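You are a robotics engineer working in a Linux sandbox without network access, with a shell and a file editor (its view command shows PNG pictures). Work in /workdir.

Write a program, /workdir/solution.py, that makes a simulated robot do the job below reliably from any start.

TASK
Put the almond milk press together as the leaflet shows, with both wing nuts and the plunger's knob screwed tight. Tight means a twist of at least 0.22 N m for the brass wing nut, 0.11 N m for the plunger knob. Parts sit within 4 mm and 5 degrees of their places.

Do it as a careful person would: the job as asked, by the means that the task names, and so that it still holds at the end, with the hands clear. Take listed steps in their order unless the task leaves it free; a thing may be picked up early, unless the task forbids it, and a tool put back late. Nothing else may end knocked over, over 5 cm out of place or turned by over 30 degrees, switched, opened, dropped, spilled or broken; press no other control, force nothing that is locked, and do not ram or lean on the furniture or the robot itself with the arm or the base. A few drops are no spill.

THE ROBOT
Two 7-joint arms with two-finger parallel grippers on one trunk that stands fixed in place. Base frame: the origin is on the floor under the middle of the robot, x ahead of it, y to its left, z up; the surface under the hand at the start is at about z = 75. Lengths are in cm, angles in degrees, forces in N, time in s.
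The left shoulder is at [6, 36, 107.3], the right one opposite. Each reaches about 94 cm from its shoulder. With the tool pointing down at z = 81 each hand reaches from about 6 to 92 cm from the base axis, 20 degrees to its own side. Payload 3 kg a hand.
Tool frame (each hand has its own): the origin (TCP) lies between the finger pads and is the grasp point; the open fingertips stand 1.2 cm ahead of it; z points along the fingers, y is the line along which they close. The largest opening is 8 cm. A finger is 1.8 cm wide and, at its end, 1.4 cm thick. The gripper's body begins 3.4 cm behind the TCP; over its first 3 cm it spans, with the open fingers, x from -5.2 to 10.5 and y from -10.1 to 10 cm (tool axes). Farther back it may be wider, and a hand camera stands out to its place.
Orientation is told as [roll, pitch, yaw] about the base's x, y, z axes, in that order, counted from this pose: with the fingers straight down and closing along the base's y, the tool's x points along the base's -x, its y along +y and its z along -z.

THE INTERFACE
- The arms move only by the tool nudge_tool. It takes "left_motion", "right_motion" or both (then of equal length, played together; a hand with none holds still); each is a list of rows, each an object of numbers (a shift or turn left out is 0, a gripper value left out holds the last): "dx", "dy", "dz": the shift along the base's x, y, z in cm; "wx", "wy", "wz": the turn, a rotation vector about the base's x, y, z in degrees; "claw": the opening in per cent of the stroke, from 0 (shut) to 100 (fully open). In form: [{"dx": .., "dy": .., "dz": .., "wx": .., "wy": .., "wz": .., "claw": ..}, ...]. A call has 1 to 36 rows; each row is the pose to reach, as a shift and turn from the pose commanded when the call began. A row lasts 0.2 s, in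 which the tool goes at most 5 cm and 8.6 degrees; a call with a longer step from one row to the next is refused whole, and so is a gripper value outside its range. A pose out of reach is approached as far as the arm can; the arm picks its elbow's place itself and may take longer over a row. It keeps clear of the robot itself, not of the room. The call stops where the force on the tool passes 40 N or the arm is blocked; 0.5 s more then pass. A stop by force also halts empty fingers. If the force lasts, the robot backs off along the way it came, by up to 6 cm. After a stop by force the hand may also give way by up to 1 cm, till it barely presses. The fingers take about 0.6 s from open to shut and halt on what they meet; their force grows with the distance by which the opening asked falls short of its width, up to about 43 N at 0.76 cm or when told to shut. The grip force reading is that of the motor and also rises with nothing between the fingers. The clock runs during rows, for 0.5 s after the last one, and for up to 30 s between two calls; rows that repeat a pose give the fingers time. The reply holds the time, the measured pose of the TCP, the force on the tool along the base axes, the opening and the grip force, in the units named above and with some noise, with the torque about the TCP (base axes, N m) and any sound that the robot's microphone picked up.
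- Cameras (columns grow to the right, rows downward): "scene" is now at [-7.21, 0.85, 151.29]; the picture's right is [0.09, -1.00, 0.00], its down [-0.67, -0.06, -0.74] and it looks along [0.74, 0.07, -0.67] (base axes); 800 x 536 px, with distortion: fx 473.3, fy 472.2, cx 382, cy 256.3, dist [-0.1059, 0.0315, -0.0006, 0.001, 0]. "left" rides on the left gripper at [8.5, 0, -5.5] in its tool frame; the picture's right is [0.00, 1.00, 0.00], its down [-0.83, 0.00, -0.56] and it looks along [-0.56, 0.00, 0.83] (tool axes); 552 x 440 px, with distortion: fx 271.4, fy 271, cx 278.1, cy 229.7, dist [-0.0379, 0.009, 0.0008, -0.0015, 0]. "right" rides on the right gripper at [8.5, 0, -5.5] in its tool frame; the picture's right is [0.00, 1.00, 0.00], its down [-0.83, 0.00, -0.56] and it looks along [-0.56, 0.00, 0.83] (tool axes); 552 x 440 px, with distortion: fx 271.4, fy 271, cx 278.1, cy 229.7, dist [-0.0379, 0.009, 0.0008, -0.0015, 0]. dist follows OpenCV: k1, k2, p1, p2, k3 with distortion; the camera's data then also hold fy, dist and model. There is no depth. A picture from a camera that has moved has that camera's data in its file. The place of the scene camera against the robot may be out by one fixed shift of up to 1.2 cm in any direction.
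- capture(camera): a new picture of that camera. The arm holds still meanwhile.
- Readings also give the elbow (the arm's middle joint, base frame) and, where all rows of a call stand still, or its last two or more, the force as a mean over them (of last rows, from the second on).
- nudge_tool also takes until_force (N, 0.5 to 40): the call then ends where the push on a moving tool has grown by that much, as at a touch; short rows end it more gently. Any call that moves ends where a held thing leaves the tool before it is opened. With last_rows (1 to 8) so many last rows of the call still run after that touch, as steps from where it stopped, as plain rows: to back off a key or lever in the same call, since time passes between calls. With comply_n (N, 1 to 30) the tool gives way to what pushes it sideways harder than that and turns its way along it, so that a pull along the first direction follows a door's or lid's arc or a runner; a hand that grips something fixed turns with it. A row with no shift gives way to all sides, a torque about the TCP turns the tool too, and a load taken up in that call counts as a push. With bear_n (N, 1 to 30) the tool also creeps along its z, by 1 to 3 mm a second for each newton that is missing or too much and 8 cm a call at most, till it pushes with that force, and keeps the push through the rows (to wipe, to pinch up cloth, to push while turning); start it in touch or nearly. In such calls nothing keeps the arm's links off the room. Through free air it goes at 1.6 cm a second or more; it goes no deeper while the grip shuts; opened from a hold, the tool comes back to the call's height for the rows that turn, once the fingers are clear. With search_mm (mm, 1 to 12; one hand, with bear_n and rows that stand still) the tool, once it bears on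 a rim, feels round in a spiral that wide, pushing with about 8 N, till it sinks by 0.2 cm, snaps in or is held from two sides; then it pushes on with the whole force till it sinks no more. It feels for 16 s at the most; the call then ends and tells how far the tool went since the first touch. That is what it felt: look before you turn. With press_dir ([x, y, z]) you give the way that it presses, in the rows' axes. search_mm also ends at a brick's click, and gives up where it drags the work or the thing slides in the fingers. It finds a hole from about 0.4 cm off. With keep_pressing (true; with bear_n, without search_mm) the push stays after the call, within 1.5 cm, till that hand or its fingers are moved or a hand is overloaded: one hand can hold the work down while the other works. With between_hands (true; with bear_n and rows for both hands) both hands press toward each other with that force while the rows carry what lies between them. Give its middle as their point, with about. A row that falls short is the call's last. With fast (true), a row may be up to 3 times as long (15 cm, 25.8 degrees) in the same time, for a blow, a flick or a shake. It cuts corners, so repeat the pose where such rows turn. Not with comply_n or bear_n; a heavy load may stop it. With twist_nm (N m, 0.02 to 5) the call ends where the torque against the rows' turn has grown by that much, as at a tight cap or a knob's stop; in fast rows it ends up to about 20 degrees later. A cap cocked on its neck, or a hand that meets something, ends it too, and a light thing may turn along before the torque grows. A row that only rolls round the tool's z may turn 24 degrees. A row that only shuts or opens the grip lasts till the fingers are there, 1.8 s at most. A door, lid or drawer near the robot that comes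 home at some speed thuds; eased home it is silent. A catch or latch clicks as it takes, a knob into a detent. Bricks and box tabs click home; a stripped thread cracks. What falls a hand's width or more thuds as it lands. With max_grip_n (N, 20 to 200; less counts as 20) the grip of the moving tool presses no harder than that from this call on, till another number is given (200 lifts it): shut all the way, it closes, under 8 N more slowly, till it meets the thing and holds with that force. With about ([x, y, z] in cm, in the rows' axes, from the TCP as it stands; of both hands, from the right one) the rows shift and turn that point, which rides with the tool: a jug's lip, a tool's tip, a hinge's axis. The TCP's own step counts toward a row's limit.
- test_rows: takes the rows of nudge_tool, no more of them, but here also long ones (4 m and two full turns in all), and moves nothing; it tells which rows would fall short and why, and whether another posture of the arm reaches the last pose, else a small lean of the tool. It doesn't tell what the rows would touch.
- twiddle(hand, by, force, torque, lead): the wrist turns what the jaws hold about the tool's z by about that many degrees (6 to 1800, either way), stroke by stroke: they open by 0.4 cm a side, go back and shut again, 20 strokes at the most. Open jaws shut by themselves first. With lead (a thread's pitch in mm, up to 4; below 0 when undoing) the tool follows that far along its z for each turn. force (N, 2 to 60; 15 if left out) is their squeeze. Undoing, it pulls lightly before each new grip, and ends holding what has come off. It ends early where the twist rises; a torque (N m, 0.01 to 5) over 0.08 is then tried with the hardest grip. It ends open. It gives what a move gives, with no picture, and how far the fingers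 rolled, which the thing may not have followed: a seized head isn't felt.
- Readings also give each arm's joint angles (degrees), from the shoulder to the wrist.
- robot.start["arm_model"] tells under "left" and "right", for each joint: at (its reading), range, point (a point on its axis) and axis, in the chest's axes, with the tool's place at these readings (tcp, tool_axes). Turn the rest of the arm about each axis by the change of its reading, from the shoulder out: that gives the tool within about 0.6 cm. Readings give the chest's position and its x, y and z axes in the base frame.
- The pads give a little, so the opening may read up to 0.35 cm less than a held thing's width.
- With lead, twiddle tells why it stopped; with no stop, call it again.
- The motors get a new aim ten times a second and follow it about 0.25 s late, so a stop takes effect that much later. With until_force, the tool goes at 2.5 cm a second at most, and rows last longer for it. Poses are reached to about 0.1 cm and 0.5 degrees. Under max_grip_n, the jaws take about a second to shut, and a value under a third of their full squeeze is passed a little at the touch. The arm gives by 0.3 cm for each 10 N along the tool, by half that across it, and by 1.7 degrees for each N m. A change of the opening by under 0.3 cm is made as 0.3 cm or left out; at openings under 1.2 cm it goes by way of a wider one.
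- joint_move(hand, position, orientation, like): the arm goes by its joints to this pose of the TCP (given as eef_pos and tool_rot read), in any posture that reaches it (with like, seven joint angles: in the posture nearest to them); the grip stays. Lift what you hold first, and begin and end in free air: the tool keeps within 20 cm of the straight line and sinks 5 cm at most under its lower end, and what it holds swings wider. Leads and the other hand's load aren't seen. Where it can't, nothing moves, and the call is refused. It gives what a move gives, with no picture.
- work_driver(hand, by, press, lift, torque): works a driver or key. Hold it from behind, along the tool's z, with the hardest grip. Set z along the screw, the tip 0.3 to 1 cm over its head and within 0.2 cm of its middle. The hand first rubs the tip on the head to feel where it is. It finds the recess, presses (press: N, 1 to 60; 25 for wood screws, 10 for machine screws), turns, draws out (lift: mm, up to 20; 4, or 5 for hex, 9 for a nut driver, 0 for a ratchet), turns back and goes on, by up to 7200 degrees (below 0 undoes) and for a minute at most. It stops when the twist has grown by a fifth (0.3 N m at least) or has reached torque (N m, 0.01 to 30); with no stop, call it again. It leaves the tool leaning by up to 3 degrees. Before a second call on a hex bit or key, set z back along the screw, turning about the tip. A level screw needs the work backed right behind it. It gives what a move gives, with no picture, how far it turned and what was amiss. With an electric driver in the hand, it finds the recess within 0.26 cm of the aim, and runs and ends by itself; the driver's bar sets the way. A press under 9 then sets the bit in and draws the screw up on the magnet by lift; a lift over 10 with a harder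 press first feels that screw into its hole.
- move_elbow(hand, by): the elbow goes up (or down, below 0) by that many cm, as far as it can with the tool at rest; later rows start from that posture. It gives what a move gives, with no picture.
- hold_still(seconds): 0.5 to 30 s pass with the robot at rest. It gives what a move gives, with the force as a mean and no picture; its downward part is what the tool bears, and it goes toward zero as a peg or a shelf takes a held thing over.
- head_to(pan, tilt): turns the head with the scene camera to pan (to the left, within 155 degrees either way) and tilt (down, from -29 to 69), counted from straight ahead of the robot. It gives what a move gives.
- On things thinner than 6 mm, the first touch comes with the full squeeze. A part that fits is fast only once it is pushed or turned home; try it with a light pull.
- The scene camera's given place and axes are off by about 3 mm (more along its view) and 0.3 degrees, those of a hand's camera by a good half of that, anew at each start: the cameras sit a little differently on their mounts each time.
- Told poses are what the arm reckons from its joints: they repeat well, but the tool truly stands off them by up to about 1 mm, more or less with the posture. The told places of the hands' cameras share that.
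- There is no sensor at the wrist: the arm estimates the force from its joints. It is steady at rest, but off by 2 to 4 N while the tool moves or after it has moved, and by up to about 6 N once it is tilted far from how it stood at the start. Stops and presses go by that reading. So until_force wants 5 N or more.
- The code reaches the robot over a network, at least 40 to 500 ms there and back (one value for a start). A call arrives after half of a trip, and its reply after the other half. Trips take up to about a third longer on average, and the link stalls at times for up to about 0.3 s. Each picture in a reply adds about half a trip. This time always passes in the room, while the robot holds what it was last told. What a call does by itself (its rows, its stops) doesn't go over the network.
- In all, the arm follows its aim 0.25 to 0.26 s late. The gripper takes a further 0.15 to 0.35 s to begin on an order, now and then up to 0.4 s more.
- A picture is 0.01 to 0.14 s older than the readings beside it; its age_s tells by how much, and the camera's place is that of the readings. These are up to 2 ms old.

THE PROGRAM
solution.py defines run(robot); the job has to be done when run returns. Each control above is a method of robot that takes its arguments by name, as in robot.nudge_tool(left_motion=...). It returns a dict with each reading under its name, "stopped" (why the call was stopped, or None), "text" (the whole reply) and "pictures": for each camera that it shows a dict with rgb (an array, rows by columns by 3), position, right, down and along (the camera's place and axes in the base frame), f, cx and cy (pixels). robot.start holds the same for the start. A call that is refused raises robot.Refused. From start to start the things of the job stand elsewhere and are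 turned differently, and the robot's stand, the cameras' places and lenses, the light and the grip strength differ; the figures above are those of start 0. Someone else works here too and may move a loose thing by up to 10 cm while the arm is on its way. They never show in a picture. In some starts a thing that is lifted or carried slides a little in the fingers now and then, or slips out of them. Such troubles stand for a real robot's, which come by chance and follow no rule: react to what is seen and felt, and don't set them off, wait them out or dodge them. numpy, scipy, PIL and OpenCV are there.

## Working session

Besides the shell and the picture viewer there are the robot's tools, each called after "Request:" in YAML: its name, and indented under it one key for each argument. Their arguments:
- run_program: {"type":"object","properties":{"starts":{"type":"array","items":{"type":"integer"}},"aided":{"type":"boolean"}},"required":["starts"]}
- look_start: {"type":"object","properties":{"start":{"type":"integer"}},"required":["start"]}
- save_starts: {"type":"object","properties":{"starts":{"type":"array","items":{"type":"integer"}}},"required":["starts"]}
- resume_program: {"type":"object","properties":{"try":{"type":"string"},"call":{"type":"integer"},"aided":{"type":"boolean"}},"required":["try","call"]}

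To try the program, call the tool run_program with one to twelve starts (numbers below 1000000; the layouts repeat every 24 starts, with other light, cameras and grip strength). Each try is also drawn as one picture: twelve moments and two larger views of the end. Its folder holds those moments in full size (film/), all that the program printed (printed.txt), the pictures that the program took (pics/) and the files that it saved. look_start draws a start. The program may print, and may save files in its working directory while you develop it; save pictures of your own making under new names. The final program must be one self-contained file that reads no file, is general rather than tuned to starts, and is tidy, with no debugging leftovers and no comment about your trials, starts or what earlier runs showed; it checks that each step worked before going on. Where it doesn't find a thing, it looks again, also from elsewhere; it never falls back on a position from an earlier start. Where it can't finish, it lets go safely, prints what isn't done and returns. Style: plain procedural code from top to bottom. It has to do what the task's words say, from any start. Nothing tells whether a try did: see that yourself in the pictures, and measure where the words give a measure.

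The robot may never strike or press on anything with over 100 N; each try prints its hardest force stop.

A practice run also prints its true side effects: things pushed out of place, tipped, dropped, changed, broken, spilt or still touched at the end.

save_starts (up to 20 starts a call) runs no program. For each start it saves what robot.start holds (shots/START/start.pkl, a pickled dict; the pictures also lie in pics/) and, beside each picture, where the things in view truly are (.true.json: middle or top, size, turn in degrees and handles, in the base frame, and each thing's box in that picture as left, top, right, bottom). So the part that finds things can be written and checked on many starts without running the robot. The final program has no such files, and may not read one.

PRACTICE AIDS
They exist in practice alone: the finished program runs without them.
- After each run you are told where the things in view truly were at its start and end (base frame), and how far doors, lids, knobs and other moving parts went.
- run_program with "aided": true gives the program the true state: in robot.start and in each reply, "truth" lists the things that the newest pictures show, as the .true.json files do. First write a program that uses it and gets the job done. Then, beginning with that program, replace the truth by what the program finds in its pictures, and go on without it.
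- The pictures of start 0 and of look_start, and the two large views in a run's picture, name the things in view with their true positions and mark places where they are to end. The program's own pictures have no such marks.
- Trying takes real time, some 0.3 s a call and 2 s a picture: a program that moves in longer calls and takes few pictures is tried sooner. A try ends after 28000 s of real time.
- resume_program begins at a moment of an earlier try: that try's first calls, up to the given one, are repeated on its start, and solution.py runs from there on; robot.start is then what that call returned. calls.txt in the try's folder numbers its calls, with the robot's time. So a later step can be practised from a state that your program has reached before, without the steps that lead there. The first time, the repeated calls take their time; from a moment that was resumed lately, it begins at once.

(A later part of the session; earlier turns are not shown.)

Request:
run_program:
  starts: [0,18,1,4,5,7,8,9]
  aided: true

```text
start 0: the program ran to its end; ended at 1058 s after 648 calls; force stops 0; side effects: none; picture: runs/023_start0/film.png
truly, at the start (base frame, cm): press base middle [75.0, 5.0, 84.0], turned -90.0 degrees; milk bowl middle [80.6, 27.7, 78.2], turned -90.0 degrees; white sieve stand middle [66.0, 27.3, 77.0], turned 0.0 degrees; sieve disc middle [66.1, -44.5, 75.8], turned 88.0 degrees; perforated cylinder middle [87.5, -21.1, 79.7], turned 116.0 degrees; plunger middle [60.3, -11.0, 83.9], turned 165.0 degrees; walnut crossbar middle [67.0, 52.5, 76.4], turned 158.0 degrees; black spacer sleeve middle [76.8, 38.0, 82.4], turned -90.0 degrees; black spacer sleeve middle [74.4, -26.1, 82.4], turned -86.0 degrees;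 plunger knob middle [61.5, -33.4, 77.8], turned -41.0 degrees; brass wing nut middle [81.7, 49.4, 75.9], turned 78.0 degrees; brass wing nut middle [84.9, 1.0, 75.8], turned 143.0 degrees; drying board middle [73.8, 34.5, 76.5], turned -90.0 degrees; drying board middle [74.8, -25.6, 76.5], turned -86.0 degrees
truly, at the end (base frame, cm): press base middle [72.9, 6.2, 84.0], turned -90.0 degrees; milk bowl middle [73.1, 6.2, 79.4], turned -93.0 degrees; white sieve stand middle [72.9, 6.3, 78.6], turned -61.0 degrees; perforated cylinder middle [72.9, 6.4, 82.7], turned 125.0 degrees; plunger middle [72.9, 6.4, 87.4], turned -34.0 degrees; walnut crossbar middle [65.8, 26.4, 76.8], turned -150.0 degrees; black spacer sleeve middle [73.0, 14.1, 83.6], turned -106.0 degrees; black spacer sleeve middle [72.8, -1.6, 83.6], turned 150.0 degrees; plunger knob middle [61.5, -33.4, 77.8], turned -41.0 degrees; brass wing nut middle [81.7, 49.4, 75.9], turned 78.0 degrees; brass wing nut middle [66.6, 42.4, 76.7], turned 129.0 degrees
Stopped: the crossbar would not go into its place. Not done: crossbar, nut 1, nut 2, knob.

start 18: the program ran to its end; ended at 1223 s after 582 calls; force stops 0; side effects: none; picture: runs/023_start18/film.png
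truly, at the start (base frame, cm): press base middle [78.7, 1.6, 84.0], turned -90.0 degrees; milk bowl middle [85.6, 22.7, 78.2], turned -90.0 degrees; white sieve stand middle [67.7, 18.1, 77.0], turned 1.0 degrees; sieve disc middle [76.0, -15.9, 76.8], turned -89.0 degrees; perforated cylinder middle [88.4, -19.0, 79.7], turned 78.0 degrees; plunger middle [87.9, -42.4, 84.4], turned 179.0 degrees; walnut crossbar middle [78.8, 40.5, 76.8], turned 0.0 degrees; black spacer sleeve middle [81.8, 33.0, 82.4], turned -90.0 degrees; black spacer sleeve middle [79.3, -30.5, 82.4], turned -94.0 degrees; plunger knob middle [61.6, -27.3, 77.0], turned 75.0 degrees; brass wing nut middle [77.4, 46.1, 75.8], turned -94.0 degrees; brass wing nut middle [64.1, -8.6, 75.8], turned 49.0 degrees; drying board middle [79.8, -30.0, 76.5], turned -94.0 degrees; drying board middle [78.8, 29.5, 76.5], turned -90.0 degrees
truly, at the end (base frame, cm): press base middle [74.6, 1.6, 84.0], turned -89.0 degrees; milk bowl middle [74.7, 1.6, 79.4], turned -100.0 degrees; white sieve stand middle [74.6, 1.6, 78.6], turned -65.0 degrees; perforated cylinder middle [74.6, 1.6, 82.7], turned 75.0 degrees; plunger middle [74.7, 1.6, 87.4], turned -9.0 degrees; walnut crossbar middle [74.6, 1.6, 90.8], turned -89.0 degrees; black spacer sleeve middle [74.4, 9.4, 83.6], turned -86.0 degrees; black spacer sleeve middle [74.7, -6.3, 83.6], turned -112.0 degrees; plunger knob middle [74.7, 1.6, 96.4], turned 53.0 degrees; brass wing nut middle [74.5, 9.4, 92.6], turned -39.0 degrees; brass wing nut middle [74.8, -6.2, 92.6], turned 157.0 degrees
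The press is put together.

start 1: the program ran to its end; ended at 1543 s after 673 calls; force stops 0; side effects: none; picture: runs/023_start1/film.png
truly, at the start (base frame, cm): press base middle [70.0, -5.0, 84.0], turned -90.0 degrees; milk bowl middle [81.2, 13.4, 78.2], turned 6.0 degrees; white sieve stand middle [61.0, 17.3, 77.0], turned 0.0 degrees; sieve disc middle [82.5, -39.3, 76.8], turned -175.0 degrees; perforated cylinder middle [56.1, -9.1, 78.7], turned -121.0 degrees; plunger middle [76.6, -28.2, 84.4], turned 93.0 degrees; walnut crossbar middle [68.8, 35.5, 76.8], turned 0.0 degrees; black spacer sleeve middle [71.8, 28.0, 82.4], turned -90.0 degrees; black spacer sleeve middle [68.3, -35.0, 82.4], turned -90.0 degrees; plunger knob middle [63.6, -53.5, 76.8], turned 55.0 degrees; brass wing nut middle [56.2, 8.0, 75.8], turned 81.0 degrees; brass wing nut middle [66.7, -18.9, 75.7], turned -156.0 degrees; drying board middle [68.8, -34.5, 76.5], turned -90.0 degrees; drying board middle [68.8, 24.5, 76.5], turned -90.0 degrees
truly, at the end (base frame, cm): press base middle [69.9, -4.4, 84.0], turned -89.0 degrees; milk bowl middle [69.9, -4.5, 79.4], turned -24.0 degrees; white sieve stand middle [69.9, -4.6, 78.6], turned -120.0 degrees; perforated cylinder middle [69.8, -4.6, 82.7], turned 165.0 degrees; plunger middle [69.9, -4.6, 87.4], turned 150.0 degrees; walnut crossbar middle [69.8, -4.4, 90.8], turned -89.0 degrees; black spacer sleeve middle [69.7, 3.4, 83.6], turned 115.0 degrees; black spacer sleeve middle [70.0, -12.2, 83.6], turned 7.0 degrees; plunger knob middle [69.8, -4.5, 96.5], turned -116.0 degrees; brass wing nut middle [69.8, 3.4, 92.6], turned -36.0 degrees; brass wing nut middle [70.0, -12.2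, 92.6], turned 172.0 degrees
Stopped: the knob is lost. Not done: knob.

start 4: the program ran to its end; ended at 1552 s after 662 calls; force stops 0; side effects: none; picture: runs/023_start4/film.png
truly, at the start (base frame, cm): press base middle [70.5, -0.1, 84.0], turned -64.0 degrees; milk bowl middle [75.6, 22.7, 78.2], turned -90.0 degrees; white sieve stand middle [61.0, 22.3, 77.0], turned 0.0 degrees; sieve disc middle [56.3, -23.2, 76.8], turned 51.0 degrees; perforated cylinder middle [86.9, -37.4, 79.2], turned -94.0 degrees; plunger middle [76.8, -47.6, 83.8], turned 0.0 degrees; walnut crossbar middle [68.8, 40.5, 76.8], turned 0.0 degrees; black spacer sleeve middle [71.8, 33.0, 82.4], turned -90.0 degrees; black spacer sleeve middle [68.3, -30.0, 82.4], turned -90.0 degrees; plunger knob middle [64.6, -47.8, 76.8], turned 109.0 degrees; brass wing nut middle [51.7, 19.5, 75.8], turned 117.0 degrees; brass wing nut middle [77.6, -26.4, 76.8], turned 65.0 degrees; drying board middle [68.8, -29.5, 76.5], turned -90.0 degrees; drying board middle [68.8, 29.5, 76.5], turned -90.0 degrees
truly, at the end (base frame, cm): press base middle [70.6, 0.0, 84.0], turned -64.0 degrees; milk bowl middle [70.6, 0.0, 79.4], turned -106.0 degrees; white sieve stand middle [70.7, 0.0, 78.6], turned -36.0 degrees; perforated cylinder middle [70.8, 0.0, 82.7], turned -10.0 degrees; plunger middle [70.7, 0.1, 87.4], turned -63.0 degrees; walnut crossbar middle [70.7, -0.1, 90.8], turned -65.0 degrees; black spacer sleeve middle [67.3, 7.0, 83.6], turned 151.0 degrees; black spacer sleeve middle [73.9, -7.0, 83.6], turned -139.0 degrees; plunger knob middle [70.7, 0.1, 96.4], turned -114.0 degrees; brass wing nut middle [67.2, 7.0, 92.6], turned -42.0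 degrees; brass wing nut middle [74.0, -7.1, 92.6], turned 168.0 degrees
Stopped: the knob is lost. Not done: knob.

start 5: the program ran to its end; ended at 475 s after 232 calls; force stops 0; side effects: none; picture: runs/023_start5/film.png
truly, at the start (base frame, cm): press base middle [63.4, -5.6, 84.0], turned -94.0 degrees; milk bowl middle [75.4, 12.9, 78.2], turned -95.0 degrees; white sieve stand middle [60.7, 11.8, 77.0], turned 95.0 degrees; sieve disc middle [72.2, -49.7, 76.6], turned -35.0 degrees; perforated cylinder middle [78.0, -18.1, 79.2], turned 74.0 degrees; plunger middle [78.2, -34.9, 84.4], turned 112.0 degrees; walnut crossbar middle [71.5, 40.1, 76.5], turned -172.0 degrees; black spacer sleeve middle [66.8, 28.0, 82.4], turned -90.0 degrees; black spacer sleeve middle [63.3, -35.0, 82.4], turned -90.0 degrees; plunger knob middle [52.3, -45.4, 77.8], turned -78.0 degrees; brass wing nut middle [48.5, 13.6, 76.2], turned 31.0 degrees; brass wing nut middle [59.4, -41.8, 76.8], turned -147.0 degrees; drying board middle [63.8, -34.5, 76.5], turned -90.0 degrees; drying board middle [63.8, 24.5, 76.5], turned -90.0 degrees
truly, at the end (base frame, cm): press base middle [63.4, -5.6, 84.0], turned -94.0 degrees; milk bowl middle [63.3, -5.7, 79.4], turned -121.0 degrees; white sieve stand middle [63.4, -5.6, 78.6], turned 56.0 degrees; sieve disc middle [63.4, -5.6, 79.6], turned 61.0 degrees; perforated cylinder middle [63.4, -5.6, 82.7], turned 85.0 degrees; plunger middle [92.3, -39.4, 78.3], turned 71.0 degrees; walnut crossbar middle [71.5, 40.1, 76.5], turned -172.0 degrees; black spacer sleeve middle [66.8, 28.0, 82.4], turned -90.0 degrees; black spacer sleeve middle [63.3, -35.0, 82.4], turned -90.0 degrees; plunger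 knob middle [52.3, -45.4, 77.8], turned -78.0 degrees; brass wing nut middle [48.5, 13.6, 76.2], turned 31.0 degrees; brass wing nut middle [59.4, -41.8, 76.8], turned -147.0 degrees; drying board middle [63.8, -34.5, 76.5], turned -90.0 degrees
Stopped: found no way to take the plunger. Not done: plunger, sleeve 1, sleeve 2, crossbar, nut 1, nut 2, knob.

start 7: the program ran to its end; ended at 330 s after 168 calls; force stops 0; side effects: none; picture: runs/023_start7/film.png
truly, at the start (base frame, cm): press base middle [75.0, -15.0, 84.0], turned -90.0 degrees; milk bowl middle [85.6, 2.4, 78.2], turned 91.0 degrees; white sieve stand middle [66.0, 7.3, 77.0], turned 0.0 degrees; sieve disc middle [61.1, -12.1, 75.8], turned -125.0 degrees; perforated cylinder middle [88.1, -37.8, 79.7], turned 165.0 degrees; plunger middle [62.5, -46.6, 84.4], turned -104.0 degrees; walnut crossbar middle [67.4, 33.0, 75.8], turned 0.0 degrees; black spacer sleeve middle [76.8, 18.0, 82.4], turned -90.0 degrees; black spacer sleeve middle [73.3, -45.0, 82.4], turned -90.0 degrees; plunger knob middle [70.9, -38.1, 77.8], turned 102.0 degrees; brass wing nut middle [61.8, 27.8, 76.8], turned -154.0 degrees; brass wing nut middle [91.1, -46.4, 75.8], turned 48.0 degrees; drying board middle [73.8, 14.5, 76.5], turned -90.0 degrees
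truly, at the end (base frame, cm): press base middle [75.0, -15.0, 84.0], turned -90.0 degrees; milk bowl middle [74.9, -14.9, 79.4], turned 89.0 degrees; white sieve stand middle [75.1, -14.9, 78.6], turned 119.0 degrees; sieve disc middle [75.2, -14.9, 79.6], turned -80.0 degrees; perforated cylinder middle [88.1, -37.8, 79.7], turned 165.0 degrees; plunger middle [62.5, -46.6, 84.4], turned -104.0 degrees; walnut crossbar middle [67.4, 33.0, 75.8], turned 0.0 degrees; black spacer sleeve middle [76.8, 18.0, 82.4], turned -90.0 degrees; black spacer sleeve middle [73.3, -45.0, 82.4], turned -90.0 degrees; plunger knob middle [70.9, -38.1, 77.8], turned 102.0 degrees; brass wing nut middle [61.8, 27.8, 76.8], turned -154.0 degrees; brass wing nut middle [91.1, -46.4, 75.8], turned 48.0 degrees
Stopped: found no way to take the cylinder. Not done: cylinder, plunger, sleeve 1, sleeve 2, crossbar, nut 1, nut 2, knob.

start 8: the program ran to its end; ended at 1260 s after 609 calls; force stops 1, the hardest at 56 N; side effects: none; picture: runs/023_start8/film.png
truly, at the start (base frame, cm): press base middle [75.0, 5.0, 84.0], turned -90.0 degrees; milk bowl middle [86.7, 23.2, 78.2], turned -173.0 degrees; white sieve stand middle [66.0, 27.3, 77.0], turned 0.0 degrees; sieve disc middle [63.4, -11.8, 76.8], turned 51.0 degrees; perforated cylinder middle [81.4, -14.9, 79.7], turned 11.0 degrees; plunger middle [64.8, -28.9, 84.4], turned -43.0 degrees; walnut crossbar middle [73.8, 45.5, 76.8], turned 0.0 degrees; black spacer sleeve middle [76.8, 38.0, 82.4], turned -90.0 degrees; black spacer sleeve middle [73.3, -25.0, 82.4], turned -90.0 degrees; plunger knob middle [65.7, -44.7, 76.8], turned 28.0 degrees; brass wing nut middle [83.0, 37.5, 76.8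], turned -145.0 degrees; brass wing nut middle [90.6, -11.5, 75.8], turned 36.0 degrees; drying board middle [73.8, -24.5, 76.5], turned -90.0 degrees; drying board middle [73.8, 34.5, 76.5], turned -90.0 degrees
truly, at the end (base frame, cm): press base middle [77.3, 1.3, 84.0], turned -111.0 degrees; milk bowl middle [77.3, 1.2, 79.4], turned 160.0 degrees; white sieve stand middle [77.3, 1.3, 78.6], turned -86.0 degrees; perforated cylinder middle [77.2, 1.3, 82.7], turned 16.0 degrees; plunger middle [77.2, 1.3, 87.4], turned -149.0 degrees; walnut crossbar middle [77.2, 1.2, 90.8], turned -110.0 degrees; black spacer sleeve middle [80.1, 8.6, 83.6], turned 48.0 degrees; black spacer sleeve middle [74.5, -6.1, 83.6], turned -44.0 degrees; plunger knob middle [77.2, 1.3, 96.4], turned 92.0 degrees; brass wing nut middle [80.0, 8.6, 92.6], turned -43.0 degrees; brass wing nut middle [74.5, -6.0, 92.6], turned 138.0 degrees
Stopped: the knob is lost. Not done: knob.

start 9: the program ran to its end; ended at 935 s after 443 calls; force stops 0; side effects: none; picture: runs/023_start9/film.png
truly, at the start (base frame, cm): press base middle [68.4, 5.3, 84.0], turned -89.0 degrees; milk bowl middle [75.6, 27.7, 78.2], turned -90.0 degrees; white sieve stand middle [55.8, 23.2, 77.0], turned 147.0 degrees; sieve disc middle [55.9, -24.0, 76.8], turned 61.0 degrees; perforated cylinder middle [76.5, -14.3, 79.7], turned -101.0 degrees; plunger middle [81.7, -29.3, 84.4], turned 18.0 degrees; walnut crossbar middle [67.5, 53.6, 75.8], turned -5.0 degrees; black spacer sleeve middle [71.8, 38.0, 82.4], turned -90.0 degrees; black spacer sleeve middle [68.5, -24.5, 82.4], turned -89.0 degrees; plunger knob middle [70.5, -40.3, 76.8], turned -97.0 degrees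; brass wing nut middle [79.8, 43.6, 76.8], turned 134.0 degrees; brass wing nut middle [68.8, -35.3, 76.8], turned 151.0 degrees; drying board middle [68.8, 34.5, 76.5], turned -90.0 degrees; drying board middle [69.0, -24.0, 76.5], turned -89.0 degrees; lid middle [98.5, 32.5, 84.9], turned -75.0 degrees; carob jar middle [98.5, 32.5, 80.1], turned -75.0 degrees
truly, at the end (base frame, cm): press base middle [69.1, 5.5, 84.0], turned -95.0 degrees; milk bowl middle [69.2, 5.5, 79.4], turned -109.0 degrees; white sieve stand middle [69.3, 5.5, 78.6], turned 56.0 degrees; perforated cylinder middle [69.3, 5.4, 82.7], turned -29.0 degrees; plunger middle [69.3, 5.4, 87.4], turned 31.0 degrees; walnut crossbar middle [69.2, 5.4, 90.8], turned -95.0 degrees; black spacer sleeve middle [69.8, 13.3, 83.6], turned 112.0 degrees; black spacer sleeve middle [68.5, -2.3, 83.6], turned 60.0 degrees; plunger knob middle [69.3, 5.4, 97.1], turned 140.0 degrees; brass wing nut middle [69.8, 13.3, 92.6], turned -46.0 degrees; brass wing nut middle [68.5, -2.2, 92.6], turned 157.0 degrees
Stopped: the knob is lost. Not done: knob.
```

```bash
cd /workdir; ls; wc -l src/*.py; ls runs | tail -30
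```

```text
dev
pics
runs
shots
solution.py
src
start0
   71 src/00_head.py
  185 src/10_shapes.py
  172 src/20_fit.py
   80 src/30_arm.py
  153 src/40_robot.py
  201 src/45_find.py
  284 src/50_plan.py
  173 src/60_track.py
  352 src/70_job.py
  130 src/80_screw.py
   40 src/90_run.py
 1841 total
016_start14
016_start16
016_start17
016_start18
016_start2
016_start21
016_start3
016_start4
016_start7
016_start8
017_start14
017_start17
017_start2
017_start6
018_start6
019_start6
020_start6
021_start6
022_start0
022_start18
022_start2
022_start3
023_start0
023_start1
023_start18
023_start4
023_start5
023_start7
023_start8
023_start9
```

```bash
cd /workdir; cat src/00_head.py src/80_screw.py
```

```text
"""Puts the almond milk press together.

Each part is found in the pictures by fitting a model of its edges, is carried by a grasp that was
checked for reach and clearance, and is looked at again in its place. Lengths are in cm, angles in
degrees, and a pose is a 4 x 4 matrix in the base frame.
"""
import itertools

import cv2
import numpy as np
from scipy.spatial.transform import Rotation

HANDS = ("left", "right")
X, Y, Z = np.eye(3)


# ---------------------------------------------------------------- poses

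def pose_at(place=(0, 0, 0), axes=np.eye(3)):
    pose = np.eye(4)
    pose[:3, :3], pose[:3, 3] = axes, place
    return pose


def shift(x=0.0, y=0.0, z=0.0):
    return pose_at((x, y, z))


def turn(axis, angle=1.0):
    """A turn by angle about a unit axis, or by a rotation vector alone."""
    return pose_at(axes=cv2.Rodrigues(np.radians(angle) * np.asarray(axis, float))[0])


def inverse(pose):
    return np.linalg.inv(pose)


def apply(pose, points):
    return np.asarray(points, float) @ pose[:3, :3].T + pose[:3, 3]


def unit(vectors):
    return vectors / np.maximum(np.linalg.norm(vectors, axis=-1, keepdims=True), 1e-9)


def turn_between(a, b):
    """The rotation vector, in base axes, that leads from pose a to pose b."""
    return Rotation.from_matrix(b[:3, :3] @ a[:3, :3].T).as_rotvec(degrees=True)


def angle_between(u, v):
    return float(np.degrees(np.arccos(np.clip(unit(u) @ unit(v), -1, 1))))


def tilt_of(pose):
    return angle_between(pose[:3, 2], Z)


def heading_of(vector):
    return float(np.degrees(np.arctan2(vector[1], vector[0])))


def turned_about(pose, rotation, point):
    """The pose after a turn (in base axes) about a point."""
    return pose_at(point) @ rotation @ pose_at(-np.asarray(point, float)) @ pose


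def aligning(u, v):
    """The smallest turn that brings direction u onto direction v."""
    axis = np.cross(u, v)
    return turn(unit(axis) if np.linalg.norm(axis) > 1e-6 else X, angle_between(u, v))


# ---------------------------------------------------------------- screwing

PITCH = 0.125

# How far nuts and knob go down as they are screwed on.
SCREWED = dict(nut=0.75, knob=0.8)

FORK, FORK_HEIGHT, NUT_STROKE, NUT_TORQUE = 2.1, 1.6, 205, 0.42
KNOB_HEIGHT, KNOB_STROKE, KNOB_TORQUE = 2.9, 250, 0.17


def roll_rows(angle, row_angle, sink=0.0):
    count = int(np.ceil(abs(angle) / row_angle))
    return [{"wz": angle * part, "dz": -sink * part} for part in map(float, np.arange(1, count + 1) / count)]


def roll(robot, hand, angle, row_angle, sink=0.0, **options):
    """Turns the downward tool, clockwise if angle is below 0; tells whether it was stopped."""
    return bool(command(robot, "nudge_tool", **{hand + "_motion": roll_rows(angle, row_angle, sink)}, **options)["stopped"])


def twist_of(hand):
    return READING[hand + "_moment"][2]


def turn_left(hand, end):
    """How far the tool has yet to turn clockwise to the heading of a pose."""
    return (heading_of(tool_pose(hand)[:3, 0]) - heading_of(end[:3, 0]) + 60) % 360 - 60


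def measure_on_press(robot, hand, name, seat):
    """Measures a nut or the knob on its thread; tells whether it is there."""
    view = look(robot, hand)
    notice_changes(view, [name])
    locate_press(view)
    place = WORLD["press"] @ seat
    pose, score = best_of([fit_among(name, place @ turn(Z, heading), [view], (0.03, 0.03, 0.3, 3, 3, 20), (6, 4, 2.5, 1.5))
                           for heading in range(0, 180 if kind_of(name) == "nut" else 1, 20)])
    if score > SEEN:
        WORLD[name] = pose
    return score > SEEN


def pull_nut_tight(robot, hand, idle):
    """Turns on in small steps, as single torque readings are rough; tells whether the nut holds against it."""
    twists = []
    for _ in range(18):
        roll(robot, hand, -2, 1)
        twists.append(twist_of(hand) - idle)
        if sum(twists[-4:]) / 4 > NUT_TORQUE:
            return True
    return False


def turn_nut(robot, hand, name, middle):
    """Turns a nut with the nearly shut fingers as a fork round its wings, till it is tight; tells whether it is."""
    end = turned_about(middle, turn(Z, -NUT_STROKE / 2), middle[:3, 3])
    wings = (heading_of(WORLD[name][:3, 0]) - heading_of(middle[:3, 0]) + 90) % 180 - 90
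    roll(robot, hand, wings, 22)
    above = turned_about(middle, turn(Z, wings), middle[:3, 3])
    if not move_exactly(robot, hand, above) or feel_down(robot, hand, PEEK, 0.5) > 0.3:
        return False
    set_jaws(robot, hand, FORK)
    idle, tight = [], False
    for stroke in range(20):
        angle, fast = turn_left(hand, end), stroke < 8
        if angle > 5 and roll(robot, hand, -angle, 23 if fast else 6, PITCH * angle / 360 * 0.88, twist_nm=0.45 if fast else 0.3):
            tight = pull_nut_tight(robot, hand, np.sum(idle) / (len(idle) + 2))
            if tight:
                break
            continue
        idle.append(twist_of(hand))
        rows = roll_rows(NUT_STROKE - turn_left(hand, end), 23)
        command(robot, "nudge_tool", **{hand + "_motion": [{"claw": 62}, *rows, dict(rows[-1], claw=100 * FORK / FULL_OPENING)]})
    roll(robot, hand, 25, 8)
    return tight


def turn_knob(robot, hand, name, middle):
    """Turns the knob while pressing on it, so that the plunger holds against it; tells whether it is tight."""
    roll(robot, hand, KNOB_STROKE / 2, 22)
    start = turned_about(middle, turn(Z, KNOB_STROKE / 2), middle[:3, 3])
    if not move_exactly(robot, hand, start) or feel_down(robot, hand, PEEK, 0.5) > 0.3:
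        return False
    lowest, idle, held = start[2, 3] - PEEK - SCREWED["knob"], [], 0
    height = max(lowest, WORLD[name][2, 3] + KNOB_HEIGHT)
    for _ in range(20):
        if set_jaws(robot, hand, 0) < 3.4:
            return False
        height = max(lowest, height - PITCH * KNOB_STROKE / 360)
        if height > lowest + 0.05:
            roll(robot, hand, -KNOB_STROKE, 12, bear_n=16)
            idle.append(twist_of(hand))
        else:
            twists, steps = [], [(KNOB_STROKE - 28 - 130 * held, 12)] + [(4, 4)] * 7
            for number, (angle, row_angle) in enumerate(steps, 1):
                roll(robot, hand, -angle, row_angle, bear_n=25, keep_pressing=number < len(steps))
                twists.append(twist_of(hand))
            held = held + 1 if np.mean(twists) - np.sum(idle[:7]) / (len(idle[:7]) + 4) > KNOB_TORQUE else 0
            if held == 2:
                return True
        set_jaws(robot, hand, 5.4)
        move(robot, hand, at_height(pose_at(start[:3, 3], tool_pose(hand)[:3, :3]), height))
        roll(robot, hand, (heading_of(start[:3, 0]) - heading_of(tool_pose(hand)[:3, 0]) + 60) % 360 - 60, 23)
    return False


def screw_on(robot, name, seat):
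    """Screws a nut or the knob down from where it was put on; tells whether it is down and tight."""
    kind = kind_of(name)
    over = seat[:3, 3] + (PEEK + (FORK_HEIGHT if kind == "nut" else KNOB_HEIGHT)) * Z
    for _ in range(3):
        hand = turning_hand(apply(WORLD["press"], over))[0]
        if not travel(robot, hand, stroke_middle(hand, apply(WORLD["press"], over)), OPENING[kind]):
            continue
        if not measure_on_press(robot, hand, name, seat):
            return False
        middle = stroke_middle(hand, apply(WORLD["press"], over))
        if not is_near(tool_pose(hand), middle, 1, 20) or not move_exactly(robot, hand, middle):
            continue
        tight = (turn_nut if kind == "nut" else turn_knob)(robot, hand, name, middle)
        set_jaws(robot, hand, OPENING[kind])
        rise(robot, hand, middle[2, 3] - tool_pose(hand)[2, 3])
        if not measure_on_press(robot, hand, name, shift(z=-SCREWED[kind]) @ seat):
            return False
        if tight and WORLD[name][2, 3] < TABLE + SEAT_HEIGHT[kind] - SCREWED[kind] + 0.3:
            return True
    raise Stuck(f"the {name} could not be screwed tight")
```

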